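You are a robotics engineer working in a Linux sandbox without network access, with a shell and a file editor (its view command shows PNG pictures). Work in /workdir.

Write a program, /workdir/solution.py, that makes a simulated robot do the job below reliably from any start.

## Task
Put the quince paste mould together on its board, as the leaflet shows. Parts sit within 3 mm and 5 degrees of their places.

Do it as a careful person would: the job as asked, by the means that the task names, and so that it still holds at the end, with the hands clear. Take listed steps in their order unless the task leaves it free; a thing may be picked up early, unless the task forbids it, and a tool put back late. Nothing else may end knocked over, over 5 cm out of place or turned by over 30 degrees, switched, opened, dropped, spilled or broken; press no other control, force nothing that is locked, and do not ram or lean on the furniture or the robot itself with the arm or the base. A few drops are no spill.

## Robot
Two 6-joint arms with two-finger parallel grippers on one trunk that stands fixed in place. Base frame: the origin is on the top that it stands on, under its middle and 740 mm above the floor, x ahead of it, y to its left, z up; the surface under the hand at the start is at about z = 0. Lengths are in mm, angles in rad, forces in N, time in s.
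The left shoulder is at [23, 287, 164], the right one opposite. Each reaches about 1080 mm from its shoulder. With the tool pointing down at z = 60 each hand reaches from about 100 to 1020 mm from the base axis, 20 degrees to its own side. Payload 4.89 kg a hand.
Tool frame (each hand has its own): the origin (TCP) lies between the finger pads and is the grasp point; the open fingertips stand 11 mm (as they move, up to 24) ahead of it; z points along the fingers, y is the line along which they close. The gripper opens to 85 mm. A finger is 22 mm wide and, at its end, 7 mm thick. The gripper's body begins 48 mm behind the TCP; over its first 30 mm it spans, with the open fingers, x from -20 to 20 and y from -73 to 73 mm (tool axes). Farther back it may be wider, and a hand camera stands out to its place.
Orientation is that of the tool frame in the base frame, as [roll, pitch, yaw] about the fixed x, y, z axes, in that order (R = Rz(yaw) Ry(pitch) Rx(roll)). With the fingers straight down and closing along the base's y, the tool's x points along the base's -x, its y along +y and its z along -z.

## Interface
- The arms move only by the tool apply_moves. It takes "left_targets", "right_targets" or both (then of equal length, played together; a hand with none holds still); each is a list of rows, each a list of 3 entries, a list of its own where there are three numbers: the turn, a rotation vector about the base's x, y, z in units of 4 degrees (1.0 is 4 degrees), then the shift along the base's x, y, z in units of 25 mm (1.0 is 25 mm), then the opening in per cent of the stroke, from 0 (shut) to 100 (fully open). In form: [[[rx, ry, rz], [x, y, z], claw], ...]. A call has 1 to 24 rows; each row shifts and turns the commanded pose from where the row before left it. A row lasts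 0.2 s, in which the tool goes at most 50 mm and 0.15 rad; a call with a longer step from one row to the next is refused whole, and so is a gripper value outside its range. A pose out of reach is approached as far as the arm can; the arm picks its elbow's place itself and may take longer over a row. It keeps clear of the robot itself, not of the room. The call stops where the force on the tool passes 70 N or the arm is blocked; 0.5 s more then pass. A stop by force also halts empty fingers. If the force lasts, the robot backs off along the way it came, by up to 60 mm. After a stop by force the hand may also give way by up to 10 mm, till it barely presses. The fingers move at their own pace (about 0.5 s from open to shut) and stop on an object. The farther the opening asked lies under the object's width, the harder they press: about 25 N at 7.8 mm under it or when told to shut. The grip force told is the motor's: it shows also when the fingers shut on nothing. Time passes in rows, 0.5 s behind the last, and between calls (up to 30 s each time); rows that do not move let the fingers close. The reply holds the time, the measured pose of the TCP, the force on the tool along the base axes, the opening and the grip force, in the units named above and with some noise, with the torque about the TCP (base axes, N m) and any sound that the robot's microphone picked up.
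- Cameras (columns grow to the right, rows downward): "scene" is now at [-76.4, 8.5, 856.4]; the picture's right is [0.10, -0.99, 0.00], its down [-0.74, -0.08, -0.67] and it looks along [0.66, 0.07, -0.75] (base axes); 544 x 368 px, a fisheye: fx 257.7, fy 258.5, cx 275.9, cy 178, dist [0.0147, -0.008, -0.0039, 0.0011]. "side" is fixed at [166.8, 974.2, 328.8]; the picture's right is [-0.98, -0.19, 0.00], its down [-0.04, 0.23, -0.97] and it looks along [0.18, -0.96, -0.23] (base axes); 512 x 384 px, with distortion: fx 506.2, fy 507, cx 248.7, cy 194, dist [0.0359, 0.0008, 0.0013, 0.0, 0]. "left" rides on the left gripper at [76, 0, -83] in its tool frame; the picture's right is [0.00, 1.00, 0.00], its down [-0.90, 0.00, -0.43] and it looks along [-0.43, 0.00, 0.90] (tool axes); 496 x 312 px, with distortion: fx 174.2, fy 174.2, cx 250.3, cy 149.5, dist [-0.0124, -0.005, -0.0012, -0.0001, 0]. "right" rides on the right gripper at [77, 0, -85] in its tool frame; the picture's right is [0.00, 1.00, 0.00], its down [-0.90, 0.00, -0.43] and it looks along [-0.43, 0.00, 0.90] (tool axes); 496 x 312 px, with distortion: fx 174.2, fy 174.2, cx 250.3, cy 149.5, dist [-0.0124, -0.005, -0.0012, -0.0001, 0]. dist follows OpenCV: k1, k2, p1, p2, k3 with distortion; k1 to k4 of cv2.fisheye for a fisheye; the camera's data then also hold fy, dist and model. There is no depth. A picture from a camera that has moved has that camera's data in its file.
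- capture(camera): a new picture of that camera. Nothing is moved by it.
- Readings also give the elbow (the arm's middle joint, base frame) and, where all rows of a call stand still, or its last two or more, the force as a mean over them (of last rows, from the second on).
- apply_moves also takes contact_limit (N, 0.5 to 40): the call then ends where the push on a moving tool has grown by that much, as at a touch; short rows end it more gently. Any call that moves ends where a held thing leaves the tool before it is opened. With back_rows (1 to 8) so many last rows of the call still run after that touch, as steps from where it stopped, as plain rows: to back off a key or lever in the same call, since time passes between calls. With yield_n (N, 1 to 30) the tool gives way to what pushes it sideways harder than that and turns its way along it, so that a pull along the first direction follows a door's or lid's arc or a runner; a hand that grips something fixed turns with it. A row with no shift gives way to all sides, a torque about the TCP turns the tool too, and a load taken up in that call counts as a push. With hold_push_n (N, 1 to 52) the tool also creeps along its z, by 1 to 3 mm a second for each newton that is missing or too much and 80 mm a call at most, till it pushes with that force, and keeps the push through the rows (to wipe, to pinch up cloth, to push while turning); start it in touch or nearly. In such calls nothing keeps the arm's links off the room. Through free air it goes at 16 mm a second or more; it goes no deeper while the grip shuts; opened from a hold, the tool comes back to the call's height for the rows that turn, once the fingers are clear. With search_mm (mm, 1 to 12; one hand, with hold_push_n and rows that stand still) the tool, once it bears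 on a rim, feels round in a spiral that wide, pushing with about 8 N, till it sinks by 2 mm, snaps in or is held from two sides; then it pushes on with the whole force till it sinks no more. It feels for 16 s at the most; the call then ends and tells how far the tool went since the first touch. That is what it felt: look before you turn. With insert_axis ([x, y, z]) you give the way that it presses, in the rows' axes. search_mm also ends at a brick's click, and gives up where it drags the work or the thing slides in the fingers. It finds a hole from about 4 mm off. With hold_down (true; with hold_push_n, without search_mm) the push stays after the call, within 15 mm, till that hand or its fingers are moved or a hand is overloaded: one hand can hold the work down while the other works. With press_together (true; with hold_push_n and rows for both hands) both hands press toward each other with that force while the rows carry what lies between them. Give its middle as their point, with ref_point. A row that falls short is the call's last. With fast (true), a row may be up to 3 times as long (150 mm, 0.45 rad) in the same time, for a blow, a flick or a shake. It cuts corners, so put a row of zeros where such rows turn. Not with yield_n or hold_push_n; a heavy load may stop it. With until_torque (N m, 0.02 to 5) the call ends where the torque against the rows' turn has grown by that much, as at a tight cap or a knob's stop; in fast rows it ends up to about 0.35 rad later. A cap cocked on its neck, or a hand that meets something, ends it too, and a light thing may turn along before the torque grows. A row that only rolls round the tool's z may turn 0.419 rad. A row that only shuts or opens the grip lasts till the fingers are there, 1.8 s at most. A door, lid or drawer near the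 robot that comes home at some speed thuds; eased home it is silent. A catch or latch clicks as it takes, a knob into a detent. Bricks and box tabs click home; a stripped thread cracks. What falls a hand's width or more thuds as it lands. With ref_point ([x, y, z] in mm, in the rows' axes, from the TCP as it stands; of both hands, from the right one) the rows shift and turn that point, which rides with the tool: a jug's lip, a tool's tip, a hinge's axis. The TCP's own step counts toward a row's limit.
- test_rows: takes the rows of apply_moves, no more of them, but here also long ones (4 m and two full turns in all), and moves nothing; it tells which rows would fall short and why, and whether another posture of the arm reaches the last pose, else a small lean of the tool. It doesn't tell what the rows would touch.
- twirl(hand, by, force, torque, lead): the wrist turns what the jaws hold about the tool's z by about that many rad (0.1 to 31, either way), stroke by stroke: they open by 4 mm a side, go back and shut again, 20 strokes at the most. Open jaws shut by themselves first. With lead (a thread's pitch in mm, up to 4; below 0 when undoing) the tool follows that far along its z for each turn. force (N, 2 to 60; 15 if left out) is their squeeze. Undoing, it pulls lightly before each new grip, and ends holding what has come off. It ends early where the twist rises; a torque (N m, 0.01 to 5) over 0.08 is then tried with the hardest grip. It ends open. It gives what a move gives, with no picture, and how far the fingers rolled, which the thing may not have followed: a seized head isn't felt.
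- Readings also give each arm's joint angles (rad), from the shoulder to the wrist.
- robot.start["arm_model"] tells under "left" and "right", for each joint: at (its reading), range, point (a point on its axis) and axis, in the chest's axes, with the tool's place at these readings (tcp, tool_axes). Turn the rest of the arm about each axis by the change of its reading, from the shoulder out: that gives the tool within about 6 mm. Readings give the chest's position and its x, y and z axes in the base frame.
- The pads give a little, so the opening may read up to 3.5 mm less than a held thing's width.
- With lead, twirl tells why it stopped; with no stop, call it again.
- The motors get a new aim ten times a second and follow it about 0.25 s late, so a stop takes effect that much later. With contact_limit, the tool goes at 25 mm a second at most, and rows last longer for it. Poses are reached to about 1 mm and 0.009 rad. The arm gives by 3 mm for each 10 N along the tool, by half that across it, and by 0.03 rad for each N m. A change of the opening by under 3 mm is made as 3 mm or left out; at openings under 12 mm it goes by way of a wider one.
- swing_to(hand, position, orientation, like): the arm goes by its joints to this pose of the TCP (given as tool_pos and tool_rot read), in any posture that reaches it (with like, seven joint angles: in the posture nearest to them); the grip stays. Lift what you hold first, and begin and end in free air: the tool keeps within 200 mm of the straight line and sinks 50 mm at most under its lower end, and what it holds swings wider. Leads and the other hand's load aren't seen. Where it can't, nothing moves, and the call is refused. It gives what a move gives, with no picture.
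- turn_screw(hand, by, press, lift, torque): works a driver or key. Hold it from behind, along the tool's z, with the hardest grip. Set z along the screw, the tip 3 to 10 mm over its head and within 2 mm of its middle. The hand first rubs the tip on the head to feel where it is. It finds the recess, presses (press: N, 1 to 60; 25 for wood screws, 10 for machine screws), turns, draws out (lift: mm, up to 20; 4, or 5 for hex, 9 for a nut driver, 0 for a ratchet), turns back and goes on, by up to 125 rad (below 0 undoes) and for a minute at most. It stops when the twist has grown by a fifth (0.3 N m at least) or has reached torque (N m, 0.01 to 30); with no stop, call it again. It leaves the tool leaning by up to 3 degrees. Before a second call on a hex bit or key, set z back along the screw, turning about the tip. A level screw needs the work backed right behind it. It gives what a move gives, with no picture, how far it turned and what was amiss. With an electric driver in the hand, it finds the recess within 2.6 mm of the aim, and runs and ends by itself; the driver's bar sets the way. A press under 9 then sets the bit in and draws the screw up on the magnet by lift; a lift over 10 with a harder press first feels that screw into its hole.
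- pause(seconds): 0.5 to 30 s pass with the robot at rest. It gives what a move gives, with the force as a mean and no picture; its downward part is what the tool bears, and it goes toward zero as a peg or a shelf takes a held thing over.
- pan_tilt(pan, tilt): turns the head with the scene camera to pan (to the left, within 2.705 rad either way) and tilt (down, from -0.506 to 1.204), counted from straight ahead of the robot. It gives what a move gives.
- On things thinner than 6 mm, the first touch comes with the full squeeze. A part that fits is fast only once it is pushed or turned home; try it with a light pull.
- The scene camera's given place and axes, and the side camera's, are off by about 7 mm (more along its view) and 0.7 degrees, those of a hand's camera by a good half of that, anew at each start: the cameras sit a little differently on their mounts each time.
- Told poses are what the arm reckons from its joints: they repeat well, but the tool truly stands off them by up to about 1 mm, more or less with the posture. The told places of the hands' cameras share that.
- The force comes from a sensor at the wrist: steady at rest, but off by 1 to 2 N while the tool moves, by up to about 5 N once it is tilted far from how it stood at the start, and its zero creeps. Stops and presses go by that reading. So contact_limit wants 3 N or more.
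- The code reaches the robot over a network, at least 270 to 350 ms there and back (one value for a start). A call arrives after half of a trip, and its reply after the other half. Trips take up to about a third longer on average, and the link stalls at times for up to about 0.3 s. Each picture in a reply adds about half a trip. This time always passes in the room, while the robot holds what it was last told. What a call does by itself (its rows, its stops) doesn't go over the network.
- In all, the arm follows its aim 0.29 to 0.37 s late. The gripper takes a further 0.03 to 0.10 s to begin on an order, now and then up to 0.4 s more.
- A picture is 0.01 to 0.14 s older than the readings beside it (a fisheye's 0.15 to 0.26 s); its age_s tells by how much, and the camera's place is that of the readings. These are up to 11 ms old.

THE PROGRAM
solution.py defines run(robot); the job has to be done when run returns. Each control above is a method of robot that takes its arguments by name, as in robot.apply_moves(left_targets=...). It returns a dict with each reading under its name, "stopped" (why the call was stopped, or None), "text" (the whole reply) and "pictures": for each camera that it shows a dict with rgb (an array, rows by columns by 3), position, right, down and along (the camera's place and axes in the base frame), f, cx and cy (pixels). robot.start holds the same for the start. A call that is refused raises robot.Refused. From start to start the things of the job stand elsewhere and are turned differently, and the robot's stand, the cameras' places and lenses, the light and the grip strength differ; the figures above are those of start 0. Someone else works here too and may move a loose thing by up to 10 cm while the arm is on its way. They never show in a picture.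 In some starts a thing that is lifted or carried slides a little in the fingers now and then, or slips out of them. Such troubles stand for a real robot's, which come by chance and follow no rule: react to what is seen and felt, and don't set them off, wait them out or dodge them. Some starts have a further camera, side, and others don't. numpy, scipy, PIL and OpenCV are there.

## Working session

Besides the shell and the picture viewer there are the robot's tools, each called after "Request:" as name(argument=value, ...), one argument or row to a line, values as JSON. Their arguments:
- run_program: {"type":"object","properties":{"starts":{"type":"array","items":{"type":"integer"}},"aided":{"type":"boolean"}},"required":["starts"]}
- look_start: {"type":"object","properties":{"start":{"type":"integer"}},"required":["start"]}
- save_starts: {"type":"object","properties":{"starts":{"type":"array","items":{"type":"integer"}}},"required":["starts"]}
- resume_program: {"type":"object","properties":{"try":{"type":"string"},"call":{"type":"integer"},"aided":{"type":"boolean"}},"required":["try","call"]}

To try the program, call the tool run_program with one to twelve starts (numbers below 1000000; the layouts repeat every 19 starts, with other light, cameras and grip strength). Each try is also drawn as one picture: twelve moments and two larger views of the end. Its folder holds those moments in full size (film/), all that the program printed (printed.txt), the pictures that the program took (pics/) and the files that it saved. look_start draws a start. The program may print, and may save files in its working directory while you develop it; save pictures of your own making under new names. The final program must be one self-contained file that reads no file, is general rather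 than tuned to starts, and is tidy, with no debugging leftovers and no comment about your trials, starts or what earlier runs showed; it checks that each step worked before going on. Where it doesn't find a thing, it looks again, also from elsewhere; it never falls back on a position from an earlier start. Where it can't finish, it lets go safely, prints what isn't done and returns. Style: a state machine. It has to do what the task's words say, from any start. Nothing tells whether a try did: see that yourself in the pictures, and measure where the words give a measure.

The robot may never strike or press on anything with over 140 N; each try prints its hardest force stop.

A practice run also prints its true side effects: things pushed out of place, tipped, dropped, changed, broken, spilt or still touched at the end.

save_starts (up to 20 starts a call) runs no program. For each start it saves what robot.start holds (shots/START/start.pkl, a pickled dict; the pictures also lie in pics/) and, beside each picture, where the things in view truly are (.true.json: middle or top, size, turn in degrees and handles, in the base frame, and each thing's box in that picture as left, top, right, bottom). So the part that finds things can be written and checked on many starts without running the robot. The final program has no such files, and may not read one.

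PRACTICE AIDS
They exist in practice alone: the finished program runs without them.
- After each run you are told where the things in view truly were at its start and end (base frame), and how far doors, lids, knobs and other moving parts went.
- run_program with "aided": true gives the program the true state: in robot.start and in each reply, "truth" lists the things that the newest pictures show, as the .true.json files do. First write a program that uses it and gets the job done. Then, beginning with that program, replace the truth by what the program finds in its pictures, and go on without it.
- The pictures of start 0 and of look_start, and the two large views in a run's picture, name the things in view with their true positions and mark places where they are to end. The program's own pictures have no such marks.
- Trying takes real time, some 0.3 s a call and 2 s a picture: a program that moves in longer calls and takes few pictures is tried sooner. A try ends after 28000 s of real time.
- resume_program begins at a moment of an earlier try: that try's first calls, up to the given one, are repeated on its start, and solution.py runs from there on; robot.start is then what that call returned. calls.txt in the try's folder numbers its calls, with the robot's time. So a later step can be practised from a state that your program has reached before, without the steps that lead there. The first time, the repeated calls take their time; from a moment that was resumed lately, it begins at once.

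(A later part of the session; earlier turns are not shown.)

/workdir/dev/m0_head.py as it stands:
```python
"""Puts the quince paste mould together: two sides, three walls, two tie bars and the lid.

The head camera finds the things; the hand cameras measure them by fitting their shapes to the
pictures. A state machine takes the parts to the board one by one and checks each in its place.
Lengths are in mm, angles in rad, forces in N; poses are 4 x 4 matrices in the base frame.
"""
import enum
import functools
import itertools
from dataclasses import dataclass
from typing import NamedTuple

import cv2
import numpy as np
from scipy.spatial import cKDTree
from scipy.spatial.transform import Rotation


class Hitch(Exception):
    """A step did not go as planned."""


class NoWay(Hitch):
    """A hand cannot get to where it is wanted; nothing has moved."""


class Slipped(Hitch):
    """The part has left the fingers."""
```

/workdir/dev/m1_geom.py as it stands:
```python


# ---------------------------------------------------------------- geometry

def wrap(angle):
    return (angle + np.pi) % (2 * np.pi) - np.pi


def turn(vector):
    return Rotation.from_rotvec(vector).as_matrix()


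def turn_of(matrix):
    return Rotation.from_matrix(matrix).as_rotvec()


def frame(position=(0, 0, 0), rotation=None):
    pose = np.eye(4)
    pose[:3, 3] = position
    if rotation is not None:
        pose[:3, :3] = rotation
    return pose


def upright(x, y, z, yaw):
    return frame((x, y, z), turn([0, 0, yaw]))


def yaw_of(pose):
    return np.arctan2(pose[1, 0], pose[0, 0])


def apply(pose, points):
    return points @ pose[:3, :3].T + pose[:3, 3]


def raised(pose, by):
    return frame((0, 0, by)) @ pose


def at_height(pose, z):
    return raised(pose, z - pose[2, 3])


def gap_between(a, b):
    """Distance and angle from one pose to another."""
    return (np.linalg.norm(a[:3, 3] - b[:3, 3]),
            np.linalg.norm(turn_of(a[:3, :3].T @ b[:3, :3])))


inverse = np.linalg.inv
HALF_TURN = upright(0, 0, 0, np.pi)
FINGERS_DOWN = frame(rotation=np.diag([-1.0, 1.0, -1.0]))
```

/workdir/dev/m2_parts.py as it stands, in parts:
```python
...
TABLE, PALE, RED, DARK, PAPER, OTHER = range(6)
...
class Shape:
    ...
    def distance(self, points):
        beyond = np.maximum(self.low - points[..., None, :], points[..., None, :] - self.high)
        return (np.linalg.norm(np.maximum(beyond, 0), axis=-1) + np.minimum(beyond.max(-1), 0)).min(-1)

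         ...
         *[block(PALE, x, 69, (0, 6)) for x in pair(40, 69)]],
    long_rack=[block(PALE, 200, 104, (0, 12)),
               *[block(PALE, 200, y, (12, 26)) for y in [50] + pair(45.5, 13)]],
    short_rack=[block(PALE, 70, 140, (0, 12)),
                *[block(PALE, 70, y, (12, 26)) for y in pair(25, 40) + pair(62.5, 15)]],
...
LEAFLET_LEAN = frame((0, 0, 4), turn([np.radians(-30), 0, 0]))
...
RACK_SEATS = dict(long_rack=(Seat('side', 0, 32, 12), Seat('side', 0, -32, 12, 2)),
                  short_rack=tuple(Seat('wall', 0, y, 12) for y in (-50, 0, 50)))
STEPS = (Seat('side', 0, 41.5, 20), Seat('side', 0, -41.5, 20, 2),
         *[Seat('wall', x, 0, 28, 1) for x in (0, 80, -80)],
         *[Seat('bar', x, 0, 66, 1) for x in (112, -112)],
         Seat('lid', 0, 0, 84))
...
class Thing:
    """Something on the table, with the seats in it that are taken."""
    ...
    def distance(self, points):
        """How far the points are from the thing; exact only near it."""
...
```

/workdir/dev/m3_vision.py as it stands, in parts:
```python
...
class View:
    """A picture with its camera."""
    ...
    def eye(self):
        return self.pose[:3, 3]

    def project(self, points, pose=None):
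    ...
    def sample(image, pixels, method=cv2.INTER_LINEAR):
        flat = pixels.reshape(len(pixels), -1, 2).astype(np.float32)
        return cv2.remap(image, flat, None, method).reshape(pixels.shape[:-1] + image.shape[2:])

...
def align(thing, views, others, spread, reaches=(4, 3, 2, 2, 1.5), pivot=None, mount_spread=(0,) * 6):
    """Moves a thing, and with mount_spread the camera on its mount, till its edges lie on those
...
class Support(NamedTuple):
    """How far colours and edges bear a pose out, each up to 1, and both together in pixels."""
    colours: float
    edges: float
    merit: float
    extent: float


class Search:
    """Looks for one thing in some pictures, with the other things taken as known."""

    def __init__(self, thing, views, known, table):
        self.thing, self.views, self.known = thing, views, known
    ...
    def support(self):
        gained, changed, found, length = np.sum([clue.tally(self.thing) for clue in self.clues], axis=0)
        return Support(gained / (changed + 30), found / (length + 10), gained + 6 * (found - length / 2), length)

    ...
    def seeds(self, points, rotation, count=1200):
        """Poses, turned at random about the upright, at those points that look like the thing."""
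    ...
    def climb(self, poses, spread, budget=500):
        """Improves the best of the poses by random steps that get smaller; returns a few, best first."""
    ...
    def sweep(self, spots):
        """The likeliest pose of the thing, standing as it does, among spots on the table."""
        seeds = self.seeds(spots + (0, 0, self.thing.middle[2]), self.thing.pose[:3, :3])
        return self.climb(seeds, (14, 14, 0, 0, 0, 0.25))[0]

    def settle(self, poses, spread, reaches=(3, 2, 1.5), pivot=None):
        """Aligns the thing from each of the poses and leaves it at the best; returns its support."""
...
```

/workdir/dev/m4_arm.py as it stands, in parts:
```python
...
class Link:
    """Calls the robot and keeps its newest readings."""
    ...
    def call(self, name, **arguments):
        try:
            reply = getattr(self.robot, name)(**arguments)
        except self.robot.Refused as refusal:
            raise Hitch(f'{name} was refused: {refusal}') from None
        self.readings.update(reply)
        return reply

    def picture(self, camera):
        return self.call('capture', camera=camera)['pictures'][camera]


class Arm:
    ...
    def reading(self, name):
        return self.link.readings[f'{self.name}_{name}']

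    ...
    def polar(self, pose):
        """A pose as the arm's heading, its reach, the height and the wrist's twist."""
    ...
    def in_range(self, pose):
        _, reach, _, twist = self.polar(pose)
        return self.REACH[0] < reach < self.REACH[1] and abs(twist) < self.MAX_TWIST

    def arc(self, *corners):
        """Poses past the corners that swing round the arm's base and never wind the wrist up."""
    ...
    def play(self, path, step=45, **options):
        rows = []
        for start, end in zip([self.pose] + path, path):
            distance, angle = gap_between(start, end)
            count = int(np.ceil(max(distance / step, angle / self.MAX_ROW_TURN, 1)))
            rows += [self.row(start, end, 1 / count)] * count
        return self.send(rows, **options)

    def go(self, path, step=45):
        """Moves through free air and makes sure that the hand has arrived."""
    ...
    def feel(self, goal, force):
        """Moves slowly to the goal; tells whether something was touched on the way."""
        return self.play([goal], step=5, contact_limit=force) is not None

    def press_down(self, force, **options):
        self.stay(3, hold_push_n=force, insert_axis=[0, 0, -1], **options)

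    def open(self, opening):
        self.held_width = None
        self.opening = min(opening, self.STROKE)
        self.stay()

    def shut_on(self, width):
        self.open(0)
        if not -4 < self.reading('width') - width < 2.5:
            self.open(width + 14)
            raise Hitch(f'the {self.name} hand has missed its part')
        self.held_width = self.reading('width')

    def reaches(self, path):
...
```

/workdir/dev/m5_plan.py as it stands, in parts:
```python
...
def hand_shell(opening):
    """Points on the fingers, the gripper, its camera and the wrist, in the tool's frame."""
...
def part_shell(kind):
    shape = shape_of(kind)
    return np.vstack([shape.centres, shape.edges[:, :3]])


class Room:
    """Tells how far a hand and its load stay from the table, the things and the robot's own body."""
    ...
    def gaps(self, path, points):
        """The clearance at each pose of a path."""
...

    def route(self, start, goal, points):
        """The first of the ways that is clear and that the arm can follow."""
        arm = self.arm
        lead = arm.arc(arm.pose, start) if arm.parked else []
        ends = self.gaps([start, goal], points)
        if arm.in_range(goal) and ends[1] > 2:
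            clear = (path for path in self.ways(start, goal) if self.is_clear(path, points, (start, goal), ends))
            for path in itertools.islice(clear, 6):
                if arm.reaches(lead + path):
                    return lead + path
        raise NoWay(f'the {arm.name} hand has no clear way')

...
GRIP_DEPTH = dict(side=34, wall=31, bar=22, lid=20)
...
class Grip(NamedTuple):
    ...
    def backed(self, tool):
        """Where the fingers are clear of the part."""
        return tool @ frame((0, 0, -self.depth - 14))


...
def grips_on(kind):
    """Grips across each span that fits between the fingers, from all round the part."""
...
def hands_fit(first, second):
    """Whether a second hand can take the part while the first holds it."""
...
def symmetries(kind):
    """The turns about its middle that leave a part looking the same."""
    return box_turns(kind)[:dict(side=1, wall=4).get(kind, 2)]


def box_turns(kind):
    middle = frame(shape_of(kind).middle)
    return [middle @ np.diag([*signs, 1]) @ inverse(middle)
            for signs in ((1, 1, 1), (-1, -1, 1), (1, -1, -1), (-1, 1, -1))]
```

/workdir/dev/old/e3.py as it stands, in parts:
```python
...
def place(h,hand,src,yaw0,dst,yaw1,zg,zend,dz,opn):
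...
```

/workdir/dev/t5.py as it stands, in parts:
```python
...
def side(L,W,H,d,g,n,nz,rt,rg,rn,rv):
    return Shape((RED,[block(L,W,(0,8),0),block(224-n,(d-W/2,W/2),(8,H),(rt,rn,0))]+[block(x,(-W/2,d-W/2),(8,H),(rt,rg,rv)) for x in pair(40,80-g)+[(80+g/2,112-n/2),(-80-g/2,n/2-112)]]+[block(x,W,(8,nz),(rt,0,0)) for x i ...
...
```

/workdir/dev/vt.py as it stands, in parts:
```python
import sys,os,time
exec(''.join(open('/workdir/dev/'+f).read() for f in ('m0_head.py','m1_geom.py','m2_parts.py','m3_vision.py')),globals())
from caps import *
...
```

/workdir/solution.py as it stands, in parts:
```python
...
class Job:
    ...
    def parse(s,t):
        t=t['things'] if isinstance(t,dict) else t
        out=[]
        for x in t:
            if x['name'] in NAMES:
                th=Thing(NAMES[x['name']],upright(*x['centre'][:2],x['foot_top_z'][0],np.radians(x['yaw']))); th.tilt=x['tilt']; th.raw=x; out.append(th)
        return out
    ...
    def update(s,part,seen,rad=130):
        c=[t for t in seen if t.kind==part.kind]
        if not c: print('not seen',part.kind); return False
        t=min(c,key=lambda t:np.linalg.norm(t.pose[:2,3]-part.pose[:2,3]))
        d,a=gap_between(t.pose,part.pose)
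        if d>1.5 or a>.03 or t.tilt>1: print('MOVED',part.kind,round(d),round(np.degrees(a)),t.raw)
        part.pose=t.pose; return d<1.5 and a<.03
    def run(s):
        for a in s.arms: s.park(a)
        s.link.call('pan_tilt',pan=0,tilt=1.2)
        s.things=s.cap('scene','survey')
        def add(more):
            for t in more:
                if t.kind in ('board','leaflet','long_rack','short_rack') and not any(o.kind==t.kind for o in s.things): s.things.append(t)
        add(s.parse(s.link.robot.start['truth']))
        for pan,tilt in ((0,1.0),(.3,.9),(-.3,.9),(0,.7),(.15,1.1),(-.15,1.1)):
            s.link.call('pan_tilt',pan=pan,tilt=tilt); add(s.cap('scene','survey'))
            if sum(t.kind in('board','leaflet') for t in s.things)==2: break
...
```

```bash
cd /workdir/dev; python3 - <<'E'
s=open('m3_vision.py').read()
s=s.replace('''    merit: float
    extent: float

''','''    merit: float
    extent: float

    @property
    def good(self):
        return self.extent > 50 and self.colours + self.edges > 1

''')
s=s.replace("Support(gained / (changed + 30), found / (length + 10), gained + 6 * (found - length / 2), length)","Support((gained + 20) / (changed + 50), found / (length + 10), gained + 6 * (found - length / 2), length)")
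s+='''
    def anywhere_near(self, spots):
        """Finds a part however it lies: on one of its faces on the table, or on other things."""
        shape, poses = self.thing.shape, []
        for rotation in rests_of(self.thing.kind):
            height = np.abs(rotation[2]) @ shape.size / 2
            poses.append(self.climb(self.seeds(spots + (0, 0, height), rotation), (14, 14, 0, 0, 0, 0.25))[0])
        points = np.vstack([spots + (0, 0, z) for z in range(5, 140, 10)])
        for rotation in rests_of(self.thing.kind):
            poses += list(self.climb(self.seeds(points, rotation, 2500), (10, 10, 10, 0.3, 0.3, 0.3), 1000)[:2])
        return poses


def rests_of(kind):
    """Upright, on a face and on an end."""
    rests = [np.eye(3), turn([np.pi / 2, 0, 0]), turn([0, np.pi / 2, 0])]
    return rests[:dict(lid=1, wall=3).get(kind, 2)]


def levelled(thing):
    """The pose of a thing that seems to rest flat, set exactly level."""
    up = thing.pose[2, :3]
    axis = np.abs(up).argmax()
    tilt = np.cross(thing.pose[:3, axis] * np.sign(up[axis]), (0, 0, 1))
    if np.linalg.norm(tilt) > 0.02:
        return thing.pose
    pivot = frame(thing.middle)
    pose = pivot @ frame(rotation=turn(tilt)) @ inverse(pivot) @ thing.pose
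    bottom = apply(pose, thing.shape.corners)[:, 2].min()
    return raised(pose, -bottom) if bottom < 3 else pose


def find_table(view):
    """Spots all over the table top."""
    grid = np.mgrid[-400:1100:10.0, -900:900:10.0, 0:1].reshape(3, 150, 180).transpose(1, 2, 0)
    blue = view.sample(view.matches[..., TABLE] * view.open, view.project(grid)) > 0.5
    xs, ys = np.flatnonzero(blue.sum(1) > 30), np.flatnonzero(blue.sum(0) > 30)
    if not len(xs) or not len(ys):
        raise Hitch('the table is not in view')
    return grid[xs[0]:xs[-1] + 1, ys[0]:ys[-1] + 1].reshape(-1, 3)
'''
open('m3_vision.py','w').write(s)
E
cat > m6_job.py <<'E'


# ---------------------------------------------------------------- the job

KIT = ('leaflet', 'board', 'long_rack', 'lid', 'short_rack', 'bar', 'bar')
HEAD_POSES = ((0, 1.2), (0, 1.0), (0.35, 1.1), (-0.35, 1.1))
ENTRY_DEPTH = dict(side=14, wall=62, bar=24, lid=6)
MAX_SETBACKS = 14

# How far a pose may be off, along and about x, y and z.
ROUGHLY = (6, 6, 0, 0, 0, 0.06)
CLOSELY = (1, 1, 0, 0, 0, 0.005)
ANYHOW = (3, 3, 2, 0.03, 0.03, 0.03)
IN_FINGERS = (1.5, 0.7, 1.5, 0.004, 0.01, 0.005)
ON_MOUNT = (4, 4, 4, 0.008, 0.008, 0.008)

# Where a hand looks from: quarter turns from a thing's length, height over it, offset to the side.
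CALIBRATION_TOUR = ((0, 250, 0), (0, 130, 60), (1, 150, -60), (2, 130, 60), (2, 250, -60), (-1, 150, 60))
INSPECTION_TOUR = ((1, 130, 0), (0, 130, 50))
CHECK_TOUR = ((0, 130, 70), (0, 130, -70))
SEARCH_TOUR = ((0, 240, 0), (0, 170, 80), (1, 170, 80), (1, 170, -80), (2, 170, 80))


class State(enum.Enum):
    SURVEY = enum.auto()
    CHOOSE = enum.auto()
    INSPECT = enum.auto()
    PICK = enum.auto()
    HAND_OVER = enum.auto()
    INSERT = enum.auto()
    CHECK = enum.auto()
    SEARCH = enum.auto()
    BACK_OFF = enum.auto()
    FINISH = enum.auto()


class Plan(NamedTuple):
    """Which hand takes which part, and how."""
    cost: float
    arm: Arm
    part: Thing
    symmetry: np.ndarray
    lean: np.ndarray
    grip: Grip

    @property
    def tool(self):
        return self.part.pose @ self.symmetry @ self.lean @ self.grip.tool


class Job:
    def __init__(self, robot):
        self.link = Link(robot)
        self.arms = [Arm(self.link, name) for name in ('left', 'right')]
        self.arm = self.arms[0]
        self.table = self.board = None
        self.things = []
        self.part = self.plan = None
        self.failed_plans = []

    def run(self):
        state, setbacks = State.SURVEY, 0
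        while state is not None:
            try:
                state = getattr(self, state.name.lower())()
            except Hitch as hitch:
                print(f'{state.name}: {hitch}')
                setbacks += 1
                state = State.BACK_OFF if setbacks <= MAX_SETBACKS else self.give_up()

    # ------------------------------------------------------------ states

    def survey(self):
        """Finds the things with the head camera."""
        missing = list(KIT)
        self.things = []
        for view in self.head_views():
            self.table = find_table(view)
            for kind in list(missing):
                thing = Thing(kind, LEAFLET_LEAN if kind == 'leaflet' else np.eye(4), RACK_SEATS.get(kind, ()))
                search = self.search_for(thing, [view])
                if search.settle([search.sweep(self.table)], ROUGHLY).good:
                    self.things.append(thing)
                    missing.remove(kind)
            if not missing:
                break
        if 'board' in missing:
            raise Hitch('the board is not in view')
        self.board = next(thing for thing in self.things if thing.kind == 'board')
        return State.CHOOSE

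    def choose(self):
        """Picks the part for the next step, the hand and the grip."""
        if not self.steps_left:
            return State.FINISH
        parts = self.parts_for(self.seat.kind)
        if not parts:
            self.part = Thing(self.seat.kind, self.board.pose)
            return State.SEARCH
        self.plan = self.best_plan(parts, self.arms)
        self.arm = self.plan.arm
        needed = [self.arm] if self.plan.grip.from_top else self.arms
        for arm in needed:
            if not arm.calibrated:
                self.calibrate(arm)
                return State.CHOOSE
        return State.INSPECT

    def inspect(self):
        """Measures the part and its neighbours from near by."""
        part = self.plan.part
        rack, seat = self.rack_of(part)
        views = self.tour(self.arm, part, INSPECTION_TOUR)
        self.refresh(views)
        if rack:
            part.pose = rack.pose @ seat.pose
            rack.load = tuple(other for other in rack.load if other != seat)
            self.things.append(part)
        self.part = part
        if not self.measure(part, views):
            return State.SEARCH
        self.views = views
        self.plan = self.best_plan([part], [self.arm])
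        return State.PICK if self.plan.grip.from_top or self.other(self.arm).calibrated else State.CHOOSE

    def pick(self):
        """Has a last look at the part, grips it and lifts it clear."""
        arm, part, grip = self.arm, self.part, self.plan.grip
        arm.open(grip.opening)
        self.travel(arm, grip.backed(self.plan.tool))
        view, before = arm.view(), part.pose
        if not self.search_for(part, [view]).settle([before], ANYHOW).good or gap_between(before, part.pose)[0] > 8:
            part.pose = before
            raise Hitch(f'the {part.kind} is not where it was')
        self.measure(part, self.views + [view])
        arm.go([grip.backed(self.plan.tool)])
        if arm.feel(self.plan.tool, 6):
            raise Hitch(f'the hand has touched something on its way to the {part.kind}')
        arm.shut_on(grip.width)
        arm.hold = inverse(grip.tool)
        self.lift(arm)
        return State.INSERT if grip.from_top else State.HAND_OVER

    def hand_over(self):
        """Passes a part that could not be taken from its top to the other hand, which does."""
        giver, taker = self.arm, self.other(self.arm)
        self.measure_hold(giver, giver.view())
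        for meeting, grip in itertools.islice(self.meetings(giver, taker), 8):
            try:
                self.travel(giver, meeting @ inverse(giver.hold))
                taker.open(grip.opening)
                self.travel(taker, grip.backed(meeting @ grip.tool) @ frame((0, 0, -20)))
                break
            except NoWay:
                continue
        else:
            raise Hitch('the hands cannot meet')
        self.measure_hold(giver, giver.view())
        if taker.feel(giver.pose @ giver.hold @ grip.tool, 6):
            raise Hitch('the hands have touched')
        taker.shut_on(grip.width)
        taker.hold, self.arm = inverse(grip.tool), taker
        giver.open(self.plan.grip.opening)
        giver.go([self.plan.grip.backed(giver.pose) @ frame((0, 0, -40))])
        self.park(giver)
        return State.INSERT

    def insert(self):
        """Carries the part over its seat, lines it up by sight and lowers it by feel."""
        arm, entry = self.arm, ENTRY_DEPTH[self.seat.kind]
        self.travel(arm, raised(self.put_pose(arm.hold), entry + 30))
        for _ in range(3):
            gripped = arm.hold
            arm.go([raised(self.put_pose(arm.hold), entry + 14)])
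            view = arm.view()
            self.measure_hold(arm, view)
            if not self.search_for(self.board, [view]).settle([self.board.pose], CLOSELY).good:
                raise Hitch('the board is not where it was')
            put = self.put_pose(arm.hold)
            arm.go([raised(put, entry + 12)])
            if self.lower(arm, put, self.put_pose(gripped)):
                self.release(arm)
                return State.CHECK
            arm.go([raised(arm.pose, 10)], step=5)
        raise Hitch(f'the {self.seat.kind} does not go in')

    def check(self):
        """Makes sure that the part sits in its place."""
        self.part.pose = self.board.pose @ self.seat.pose
        views = self.tour(self.arm, self.part, CHECK_TOUR)
        self.search_for(self.board, views).settle([self.board.pose], CLOSELY)
        if self.search_for(self.part, views).settle([self.board.pose @ self.seat.pose], ANYHOW).good and self.book():
            return State.CHOOSE
        return State.SEARCH

    def search(self):
        """Looks for a part that has fallen or is not where it was thought to be."""
        part = self.part
        self.things = self.besides(part)
        for spot in self.hiding_places(part):
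            arm = min(self.arms, key=lambda arm: (not self.sees(arm, spot), arm is not self.arm))
            if not arm.calibrated:
                self.calibrate(arm)
            self.arm = arm
            views = self.tour(arm, Thing(part.kind, upright(*spot, 0, yaw_of(self.board.pose))), SEARCH_TOUR)
            self.refresh(views)
            if self.locate(part, views, spot):
                self.things.append(part)
                self.book()
                return State.CHOOSE
        raise Hitch(f'the {part.kind} is not to be found')

    def back_off(self):
        """Gets both hands empty and clear after a hitch."""
        if self.plan:
            self.failed_plans.append(self.plan)
            self.plan = None
        for arm in sorted(self.arms, key=lambda arm: arm.held_width is not None):
            if arm.held_width is not None:
                self.put_down(arm)
            elif not arm.parked:
                self.release(arm)
        if self.board is None:
            return State.SURVEY
        return State.SEARCH if self.part else State.CHOOSE

    def finish(self):
        for arm in self.arms:
            self.park(arm)
        print('The mould is together.')

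    def give_up(self):
        for step in (self.back_off, *[functools.partial(self.park, arm) for arm in self.arms]):
            try:
                step()
            except Hitch as hitch:
                print(f'While letting go: {hitch}')
        print('Not in place:', ', '.join(seat.kind for seat in self.steps_left) or 'nothing')

    # ------------------------------------------------------------ what is known

    @property
    def steps_left(self):
        return [seat for seat in STEPS if self.board is None or seat not in self.board.load]

    @property
    def seat(self):
        return self.steps_left[0]

    def other(self, arm):
        return self.arms[arm is self.arms[0]]

    def besides(self, thing):
        return [other for other in self.things if other is not thing]

    def spots_near(self, point, radius):
        return self.table[np.linalg.norm(self.table[:, :2] - point[:2], axis=1) < radius]

    def parts_for(self, kind):
        """The loose parts of a kind or, if there are none, those in the racks."""
        return ([thing for thing in self.things if thing.kind == kind]
                or [Thing(kind, rack.pose @ seat.pose) for rack in self.besides(self.board)
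                    for seat in rack.load if seat.kind == kind])

    def rack_of(self, part):
        for rack in self.besides(self.board):
            for seat in rack.load:
                if np.allclose(rack.pose @ seat.pose, part.pose):
                    return rack, seat
        return None, None

    def put_pose(self, hold):
        return self.board.pose @ self.seat.pose @ inverse(hold)

    def book(self):
        """Counts the part as done if it sits in a free seat of its kind."""
        part = self.part
        for seat, symmetry in itertools.product(self.steps_left, symmetries(part.kind)):
            errors = (apply(part.pose @ symmetry, part.shape.corners)
                      - apply(self.board.pose @ seat.pose, part.shape.corners))
            if seat.kind == part.kind and np.abs(errors[:, 2]).max() < 2.5 and np.abs(errors).max() < 3.5:
                self.board.load += (seat,)
                self.things = self.besides(part)
                self.part = self.plan = None
                return True
        return False

    # ------------------------------------------------------------ looking

    def search_for(self, thing, views):
        return Search(thing, views, self.besides(thing), self.table)

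    def head_views(self):
        for arm in self.arms:
            self.park(arm)
        for pan, tilt in HEAD_POSES:
            self.link.call('pan_tilt', pan=pan, tilt=tilt)
            self.link.call('pause', seconds=0.5)
            yield View(self.link.picture('scene'))

    @staticmethod
    def sees(arm, spot):
        return 200 < arm.polar(frame((*spot, 0)))[1] < 740

    def tour(self, arm, thing, stations):
        """Pictures of a thing from those of the stations that the hand gets to."""
        self.park(self.other(arm))
        arm.open(arm.STROKE)
        top = apply(thing.pose, thing.shape.corners)[:, 2].max()
        heading, twist = arm.polar(frame(thing.middle))[0], arm.polar(arm.pose)[3]
        yaw = min(yaw_of(thing.pose) + np.array([0, np.pi]), key=lambda yaw: abs(wrap(yaw - heading) - twist))
        views = []
        for quarters, height, aside in stations:
            for about, ahead in ((0, 35), (np.pi, 35), (0, -35), (np.pi, -35)):
                try:
                    self.travel(arm, upright(*thing.middle[:2], top + height, yaw + quarters * np.pi / 2)
                                @ upright(0, aside, 0, about) @ frame((ahead, 0, 0)) @ FINGERS_DOWN, margin=15)
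                except NoWay:
                    continue
                views.append(arm.view())
                break
        if len(views) < len(stations) / 2:
            raise Hitch(f'the {arm.name} hand gets no view of the {thing.kind}')
        return views

    def calibrate(self, arm):
        """Finds from views of the board how the hand's camera truly sits."""
        board, before = self.board, self.board.pose
        views = self.tour(arm, board, CALIBRATION_TOUR[:1])
        self.follow(board, views)
        if not self.other(arm).calibrated:
            for thing in self.besides(board):
                thing.pose = frame(board.pose[:3, 3] - before[:3, 3]) @ thing.pose
        views += self.tour(arm, board, CALIBRATION_TOUR[1:])
        align(board, views, self.besides(board), ROUGHLY, (10, 8, 6, 4, 3, 2, 2, 1.5), mount_spread=ON_MOUNT)
        if not self.search_for(board, views).support().good:
            raise Hitch('the board does not fit its pictures')
        arm.mount, arm.calibrated = inverse(views[0].told) @ views[0].pose, True
        self.refresh(views)

    def follow(self, thing, views):
        """Brings the pose of a thing up to date where the pictures show that it is off."""
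        search, before = self.search_for(thing, views), thing.pose
        support = search.support()
        if support.extent < 60 or support.colours + support.edges > 1.5:
            return
        poses = [before]
        if not search.settle(poses, ROUGHLY).good:
            poses.append(search.sweep(self.spots_near(thing.middle, 150)))
        if not search.settle(poses, ROUGHLY, (5, 3, 2, 1.5)).good or gap_between(before, thing.pose)[0] < 1.5:
            thing.pose = before

    def refresh(self, views):
        for thing in self.things:
            self.follow(thing, views)

    def measure(self, part, views):
        good = self.search_for(part, views).settle([part.pose], ANYHOW, (4, 3, 2, 1.5)).good
        part.pose = levelled(part)
        return good

    def measure_hold(self, arm, view):
        """Finds how the part sits in the fingers; it may have slid down."""
        tool, part = arm.pose, self.part
        search = self.search_for(part, [view])
        as_gripped = search.settle([tool @ arm.hold], IN_FINGERS, pivot=tool), part.pose
        slid = search.settle([raised(tool @ arm.hold, -by) for by in (3, 6, 9, 12, 16)], IN_FINGERS, pivot=tool)
        if slid.merit < as_gripped[0].merit + 0.4 * slid.extent:
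            slid, part.pose = as_gripped
        if not slid.good:
            raise Hitch(f'the {part.kind} sits askew in the fingers')
        arm.hold = inverse(tool) @ part.pose

    def hiding_places(self, part):
        """Where it was last, where the head camera sees the like of it, then all over the table."""
        yield part.middle[:2]
        for view in itertools.islice(self.head_views(), 2):
            align(self.board, [view], self.besides(self.board), (0,) * 6, (10, 8, 5, 3, 2), mount_spread=ON_MOUNT)
            search = self.search_for(part, [view])
            search.settle(search.anywhere_near(self.table), ROUGHLY)
            yield part.middle[:2]
        yield from np.array(list(itertools.product((450, 200), (0, 300, -300))), float)

    def locate(self, part, views, spot):
        search = self.search_for(part, views)
        seats = [self.board.pose @ seat.pose for seat in self.steps_left if seat.kind == part.kind]
        search.settle(seats + search.anywhere_near(self.spots_near(spot, 200)), ANYHOW, (6, 4, 3, 2))
        if not search.settle([part.pose @ turned for turned in box_turns(part.kind)], ANYHOW).good:
            return False
        part.pose = levelled(part)
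        return True

    # ------------------------------------------------------------ planning

    def room(self, arm):
        for holder in self.arms:
            if holder.held_width is not None:
                self.part.pose = holder.pose @ holder.hold
        return Room(arm, self.other(arm), self.things if arm.held_width is None else self.besides(self.part))

    def plans(self, parts, arms):
        """Ways to take one of the parts, the easiest first."""
        plans = []
        for part, arm in itertools.product(parts, arms):
            middle = frame(part.shape.middle)
            reach = arm.polar(part.pose)[1]
            effort = (np.linalg.norm(part.middle - self.board.middle) / 200 + max(reach - 600, 0) / 100
                      + 0.5 * (arm is not self.arm))
            rolls = (0,) if self.rack_of(part)[0] else (0, 0.16, -0.16)
            for symmetry, roll in itertools.product(symmetries(part.kind), rolls):
                lean = middle @ frame(rotation=turn([roll, 0, 0])) @ inverse(middle)
                for grip in grips_on(part.kind):
                    tool = part.pose @ symmetry @ lean @ grip.tool
                    tilt = np.arccos(np.clip(-tool[2, 2], -1, 1))
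                    if tilt > 0.95 or not arm.in_range(tool):
                        continue
                    cost = effort + grip.cost + 3 * tilt + 10 * abs(roll) + 0.1 * abs(arm.polar(tool)[3])
                    cost += 3 * sum(plan.arm is arm and plan.grip is grip for plan in self.failed_plans)
                    cost += 0.2 * abs(arm.polar(self.put_pose(inverse(grip.tool)))[3]) if grip.from_top else 8
                    plans.append(Plan(cost, arm, part, symmetry, lean, grip))
        return sorted(plans, key=lambda plan: plan.cost)

    def best_plan(self, parts, arms):
        refusals = {arm: 0 for arm in arms}
        for plan in self.plans(parts, arms):
            arm, grip, tool = plan.arm, plan.grip, plan.tool
            way_in = [grip.backed(tool), tool @ frame((0, 0, -grip.depth / 2)), tool]
            if refusals[arm] > 10 or self.room(arm).gaps(way_in, hand_shell(grip.opening)).min() < 2:
                continue
            if not (self.can_insert(arm, grip) if grip.from_top else any(self.second_grips(self.other(arm), grip))):
                continue
            self.park(self.other(arm))
            start = arm.ready_pose if arm.parked else arm.pose
            path = arm.arc(arm.pose, start, way_in[0], tool, raised(tool, 80))
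            if grip.from_top:
                put = self.put_pose(inverse(grip.tool))
                path += arm.arc(path[-1], raised(put, 90), put)
            if arm.reaches(path):
                return plan
            refusals[arm] += 1
        raise Hitch(f'no hand can take the {parts[0].kind}')

    def can_insert(self, arm, grip):
        put = self.put_pose(inverse(grip.tool))
        room = Room(arm, self.other(arm), [thing for thing in self.things if thing.kind in ('board', 'leaflet')])
        return arm.in_range(put) and room.gaps([put, raised(put, 40)], hand_shell(round(grip.width) + 8)).min() > 2

    def second_grips(self, taker, first):
        return (grip for grip in grips_on(self.seat.kind)
                if grip.from_top and grip.cost < 3 and hands_fit(first, grip) and self.can_insert(taker, grip))

    def meetings(self, giver, taker):
        """Poses of the part, over free table where possible, at which both hands lean alike."""
        spots = self.spots_near(self.board.middle, 320)[::17]
        freedom = np.min([thing.distance(spots + (0, 0, 15)) for thing in self.besides(self.part)], axis=0)
        spots = spots[np.argsort(np.abs(spots[:, 1]) / 2 + np.abs(spots[:, 0] - 350) / 4 - np.minimum(freedom, 80))]
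        grips = list(itertools.islice(self.second_grips(taker, self.plan.grip), 2))
        for spot, grip, swing in itertools.product(spots[:40], grips, (0, 0.5, -0.5)):
            ways = np.array([giver.hold[2, :3], grip.tool[:3, 2]])
            half = np.arccos(ways[0] @ ways[1]) / 2
            wanted = [(0, -arm.side * np.sin(half), -np.cos(half)) for arm in (giver, taker)]
            rotation = turn([0, 0, swing]) @ Rotation.align_vectors(wanted, ways)[0].as_matrix()
            meeting = frame(spot + (0, 0, 200), rotation) @ frame(-self.part.shape.middle)
            tools = {giver: meeting @ inverse(giver.hold), taker: meeting @ grip.tool}
            if all(arm.in_range(tool) and self.room(arm).gaps([tool], hand_shell(85)).min() > 20
                   for arm, tool in tools.items() if arm is giver):
                if taker.in_range(tools[taker]) and taker.reaches(taker.arc(taker.pose, taker.ready_pose, tools[taker])):
                    yield meeting, grip

    # ------------------------------------------------------------ moving

    def body(self, arm):
        """Points on the hand and on what it holds."""
        if arm.held_width is None:
            return hand_shell(round(arm.opening))
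        return np.vstack([hand_shell(round(arm.held_width)), apply(arm.hold, part_shell(self.part.kind))])

    def travel(self, arm, goal, margin=2):
        start = arm.ready_pose if arm.parked else arm.pose
        arm.go(self.room(arm).route(start, goal, self.body(arm), margin))

    def park(self, arm):
        if arm.parked:
            return
        if not self.things:
            arm.go([at_height(arm.pose, max(arm.pose[2, 3], 400))])
        arm.go(self.room(arm).route(arm.pose, arm.ready_pose, self.body(arm), 2)
               + arm.arc(arm.ready_pose, arm.park_pose))

    def lift(self, arm):
        """Lifts the part, gently at first, till it hangs clear of everything."""
        room, start = self.room(arm), arm.pose
        heights = np.arange(60, 170, 10)
        clear = room.gaps([raised(start, height) for height in heights], apply(arm.hold, part_shell(self.part.kind)))
        if arm.feel(raised(start, 16), 25):
            raise Hitch(f'the {self.part.kind} is stuck')
        arm.go([raised(start, heights[np.argmax(np.minimum(clear, 20))])], step=25)

    def lower(self, arm, put, put_as_gripped):
        """Lowers the part, feeling round if it lands on a rim; tells whether it went home."""
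        lowest, highest = sorted((put[2, 3], put_as_gripped[2, 3]))
        arm.feel(at_height(put, lowest + 2), 10)
        arm.press_down(10)
        if arm.pose[2, 3] > lowest + 2:
            arm.press_down(12, search_mm=3)
        return arm.pose[2, 3] < highest + 3

    def release(self, arm):
        """Opens the fingers a little and draws the hand back."""
        arm.open(arm.reading('width') + 10)
        arm.play([arm.pose @ frame((0, 0, -55))], step=25)

    def put_down(self, arm):
        """Sets the part down on a free spot of the table, else where it is."""
        part = self.part
        arm.play([raised(arm.pose, 40)], step=10)
        room, body = self.room(arm), self.body(arm)
        down = np.eye(3)[np.abs(arm.hold[2, :3]).argmax()]
        down = part.pose[:3, :3] @ down * np.sign(arm.hold[2, :3] @ down)
        rotation = Rotation.align_vectors([(0, 0, -1)], [down])[0].as_matrix() @ part.pose[:3, :3]
        height = np.abs(rotation[2]) @ part.shape.size / 2
        spots = self.spots_near(part.middle, 300)[::7]
        for spot in spots[np.argsort(np.linalg.norm(spots - part.middle, axis=1))]:
            tool = frame(spot + (0, 0, height), rotation) @ frame(-part.shape.middle) @ inverse(arm.hold)
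            if room.gaps([raised(tool, 25)], body)[0] > 24 and room.gaps([raised(tool, 10)], body)[0] > 10:
                try:
                    self.travel(arm, raised(tool, 30))
                    break
                except NoWay:
                    continue
        arm.feel(at_height(arm.pose, 0), 6)
        part.pose = arm.pose @ arm.hold
        self.release(arm)


def run(robot):
    Job(robot).run()
E
python3 - <<'E'
s=open('m5_plan.py').read()
s=s.replace("def route(self, start, goal, points):","def route(self, start, goal, points, margin):").replace("ends[1] > 2:","ends[1] > margin:")
open('m5_plan.py','w').write(s)
E
cat > d7_dev.py <<'E'


# ======== dev hooks
import pickle, time, traceback
_NAMES={'mould side':'side','cross wall':'wall','dark tie bar':'bar','mould lid':'lid','mould board':'board','leaflet':'leaflet','long rack':'long_rack','short rack':'short_rack'}
np.set_printoptions(precision=1,suppress=True,linewidth=170)
class _D: n=0; job=None; state=''; log=open('log.txt','w'); drops=0
def L(*a): print(f"{_D.job.link.readings['clock']:.0f}",*a,file=_D.log,flush=True)
def _six(T): return np.r_[T[:3,3],np.degrees(turn_of(T[:3,:3]))]
_pic=Link.picture
def _picture(s,cam):
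    p=_pic(s,cam); j=_D.job; d=dict(p); d.update(tag=_D.state+' '+(j.steps_left[0].kind if j.steps_left else ''),cam=cam,truth=s.readings.get('truth'))
    for h in ('left','right'):
        for k in ('_tool_pos','_tool_rot','_width'): d[h+k]=s.readings[h+k]
    d['mount']={a.name:a.mount for a in j.arms}; d['things']=[(t.kind,t.pose.copy(),[tuple(x) for x in t.load],t is j.part) for t in j.things]; d['table']=None if j.table is None else (j.table[0],j.table[-1])
    pickle.dump(d,open(f'cap{_D.n:03d}.pkl','wb')); L('  cap',_D.n,cam); _D.n+=1
    return p
Link.picture=_picture
_call=Link.call
def _c(s,name,**a):
    r=_call(s,name,**a)
    if name=='apply_moves' and (r['stopped'] or 'hold_push_n' in a):
        h='left' if 'left_targets' in a else 'right'
        L('  move',{k:v for k,v in a.items() if 'targ' not in k},r['stopped'],np.array(r[h+'_tool_pos']),r[h+'_ft_force'],r[h+'_width'],r['text'][:260].replace('\n',' ') if 'search_mm' in a else '')
    if name=='test_rows' and 'every row is in reach' not in r['text']: L('  test_rows',r['text'][:200].replace('\n',' '))
    return r
Link.call=_c
def _wrap(name):
    f=getattr(Job,name)
    def g(s):
        _D.job=s; _D.state=name; t=time.process_time(); L(name.upper())
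        try: return f(s)
        except Hitch as e: L('HITCH',repr(e),[f'{x.name}:{x.lineno}' for x in traceback.extract_tb(e.__traceback__)[1:]]); raise
        finally:
            if time.process_time()-t>5: L('  cpu',round(time.process_time()-t,1))
    setattr(Job,name,g)
for _s in State: _wrap(_s.name.lower())
_settle=Search.settle
def _st(s,poses,*a,**k):
    p0=poses[0]; r=_settle(s,poses,*a,**k); th=s.thing; e=''
    tr=[x for x in (_D.job.link.readings.get('truth') or []) if _NAMES.get(x['name'])==th.kind]
    if tr and th.kind in GRIP_DEPTH:
        x=min(tr,key=lambda x:np.linalg.norm(x['centre']-th.middle)); e=f"err {th.middle-x['centre']} tilt {x['tilt']}"
    L(f'  {th.kind} n={len(poses)} v={len(s.views)} c={r.colours:.2f} e={r.edges:.2f} m={r.merit:.0f} x={r.extent:.0f}','at',th.middle,'d',_six(inverse(p0)@th.pose),e); return r
Search.settle=_st
_bp=Job.best_plan
def _b(s,*a):
    p=_bp(s,*a); L('  plan',p.arm.name,round(p.cost,1),'top',p.grip.from_top,'w',p.grip.width,_six(p.grip.tool),'tilt',round(np.degrees(np.arccos(-p.tool[2,2]))),'lean',round(np.degrees(turn_of(p.lean[:3,:3])[0]))); return p
Job.best_plan=_b
_lo=Job.lower
def _l(s,arm,put,p2):
    r=_lo(s,arm,put,p2); L('  lowered',s.seat.kind,r,(inverse(s.board.pose@s.seat.pose)@arm.pose@arm.hold)[:3,3],'slid',round(put[2,3]-p2[2,3],1)); return r
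Job.lower=_l
_cal=Job.calibrate
def _ca(s,arm): _cal(s,arm); L('  mount',arm.name,_six(arm.mount),'board',_six(s.board.pose))
Job.calibrate=_ca
E
cat > build.sh <<'E'
#!/bin/bash
cd /workdir/dev; cat m0_head.py m1_geom.py m2_parts.py m3_vision.py m4_arm.py m5_plan.py m6_job.py "$@" > ../solution.py; python3 -c "import ast;ast.parse(open('/workdir/solution.py').read())"; wc -l ../solution.py
E
chmod +x build.sh; ./build.sh d7_dev.py; python3 -m pyflakes ../solution.py 2>&1 | head
```

```text
1507 ../solution.py
python3.13: No module named pyflakes
```

Request:
run_program(
  starts=[40],
  aided=true,
)

```text
start 40: the program ran to its end; ended at 543 s after 338 calls; force stops 0; side effects: none; picture: runs/018_start40/film.png
truly, at the start (base frame, mm): mould side middle [376.0, 326.0, 47.0], turned -88.0 degrees; mould side middle [312.0, 324.0, 47.0], turned 92.0 degrees; cross wall middle [192.0, -194.0, 43.0], turned 4.0 degrees; cross wall middle [196.0, -243.0, 43.0], turned 4.0 degrees; cross wall middle [199.0, -293.0, 43.0], turned 4.0 degrees; dark tie bar middle [417.0, -49.0, 21.0], turned 88.0 degrees; dark tie bar middle [295.0, -295.0, 21.0], turned -110.0 degrees; mould lid middle [596.0, 270.0, 19.0], turned 26.0 degrees; leaflet middle [601.0, -90.0, 133.0], turned -84.0 degrees; mould board middle [310.0, 0.0, 17.0], turned -90.0 degrees
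truly, at the end (base frame, mm): mould side middle [352.0, 0.0, 55.0], turned -90.0 degrees; mould side middle [268.0, 0.0, 55.0], turned 90.0 degrees; cross wall middle [309.0, 0.0, 59.0], turned 0.0 degrees; cross wall middle [310.0, 80.0, 59.0], turned 0.0 degrees; cross wall middle [309.0, -80.0, 59.0], turned 0.0 degrees; dark tie bar middle [310.0, 112.0, 87.0], turned -180.0 degrees; dark tie bar middle [310.0, -112.0, 87.0], turned 180.0 degrees; mould lid middle [310.0, 0.0, 103.0], turned -90.0 degrees
The mould is together.
```

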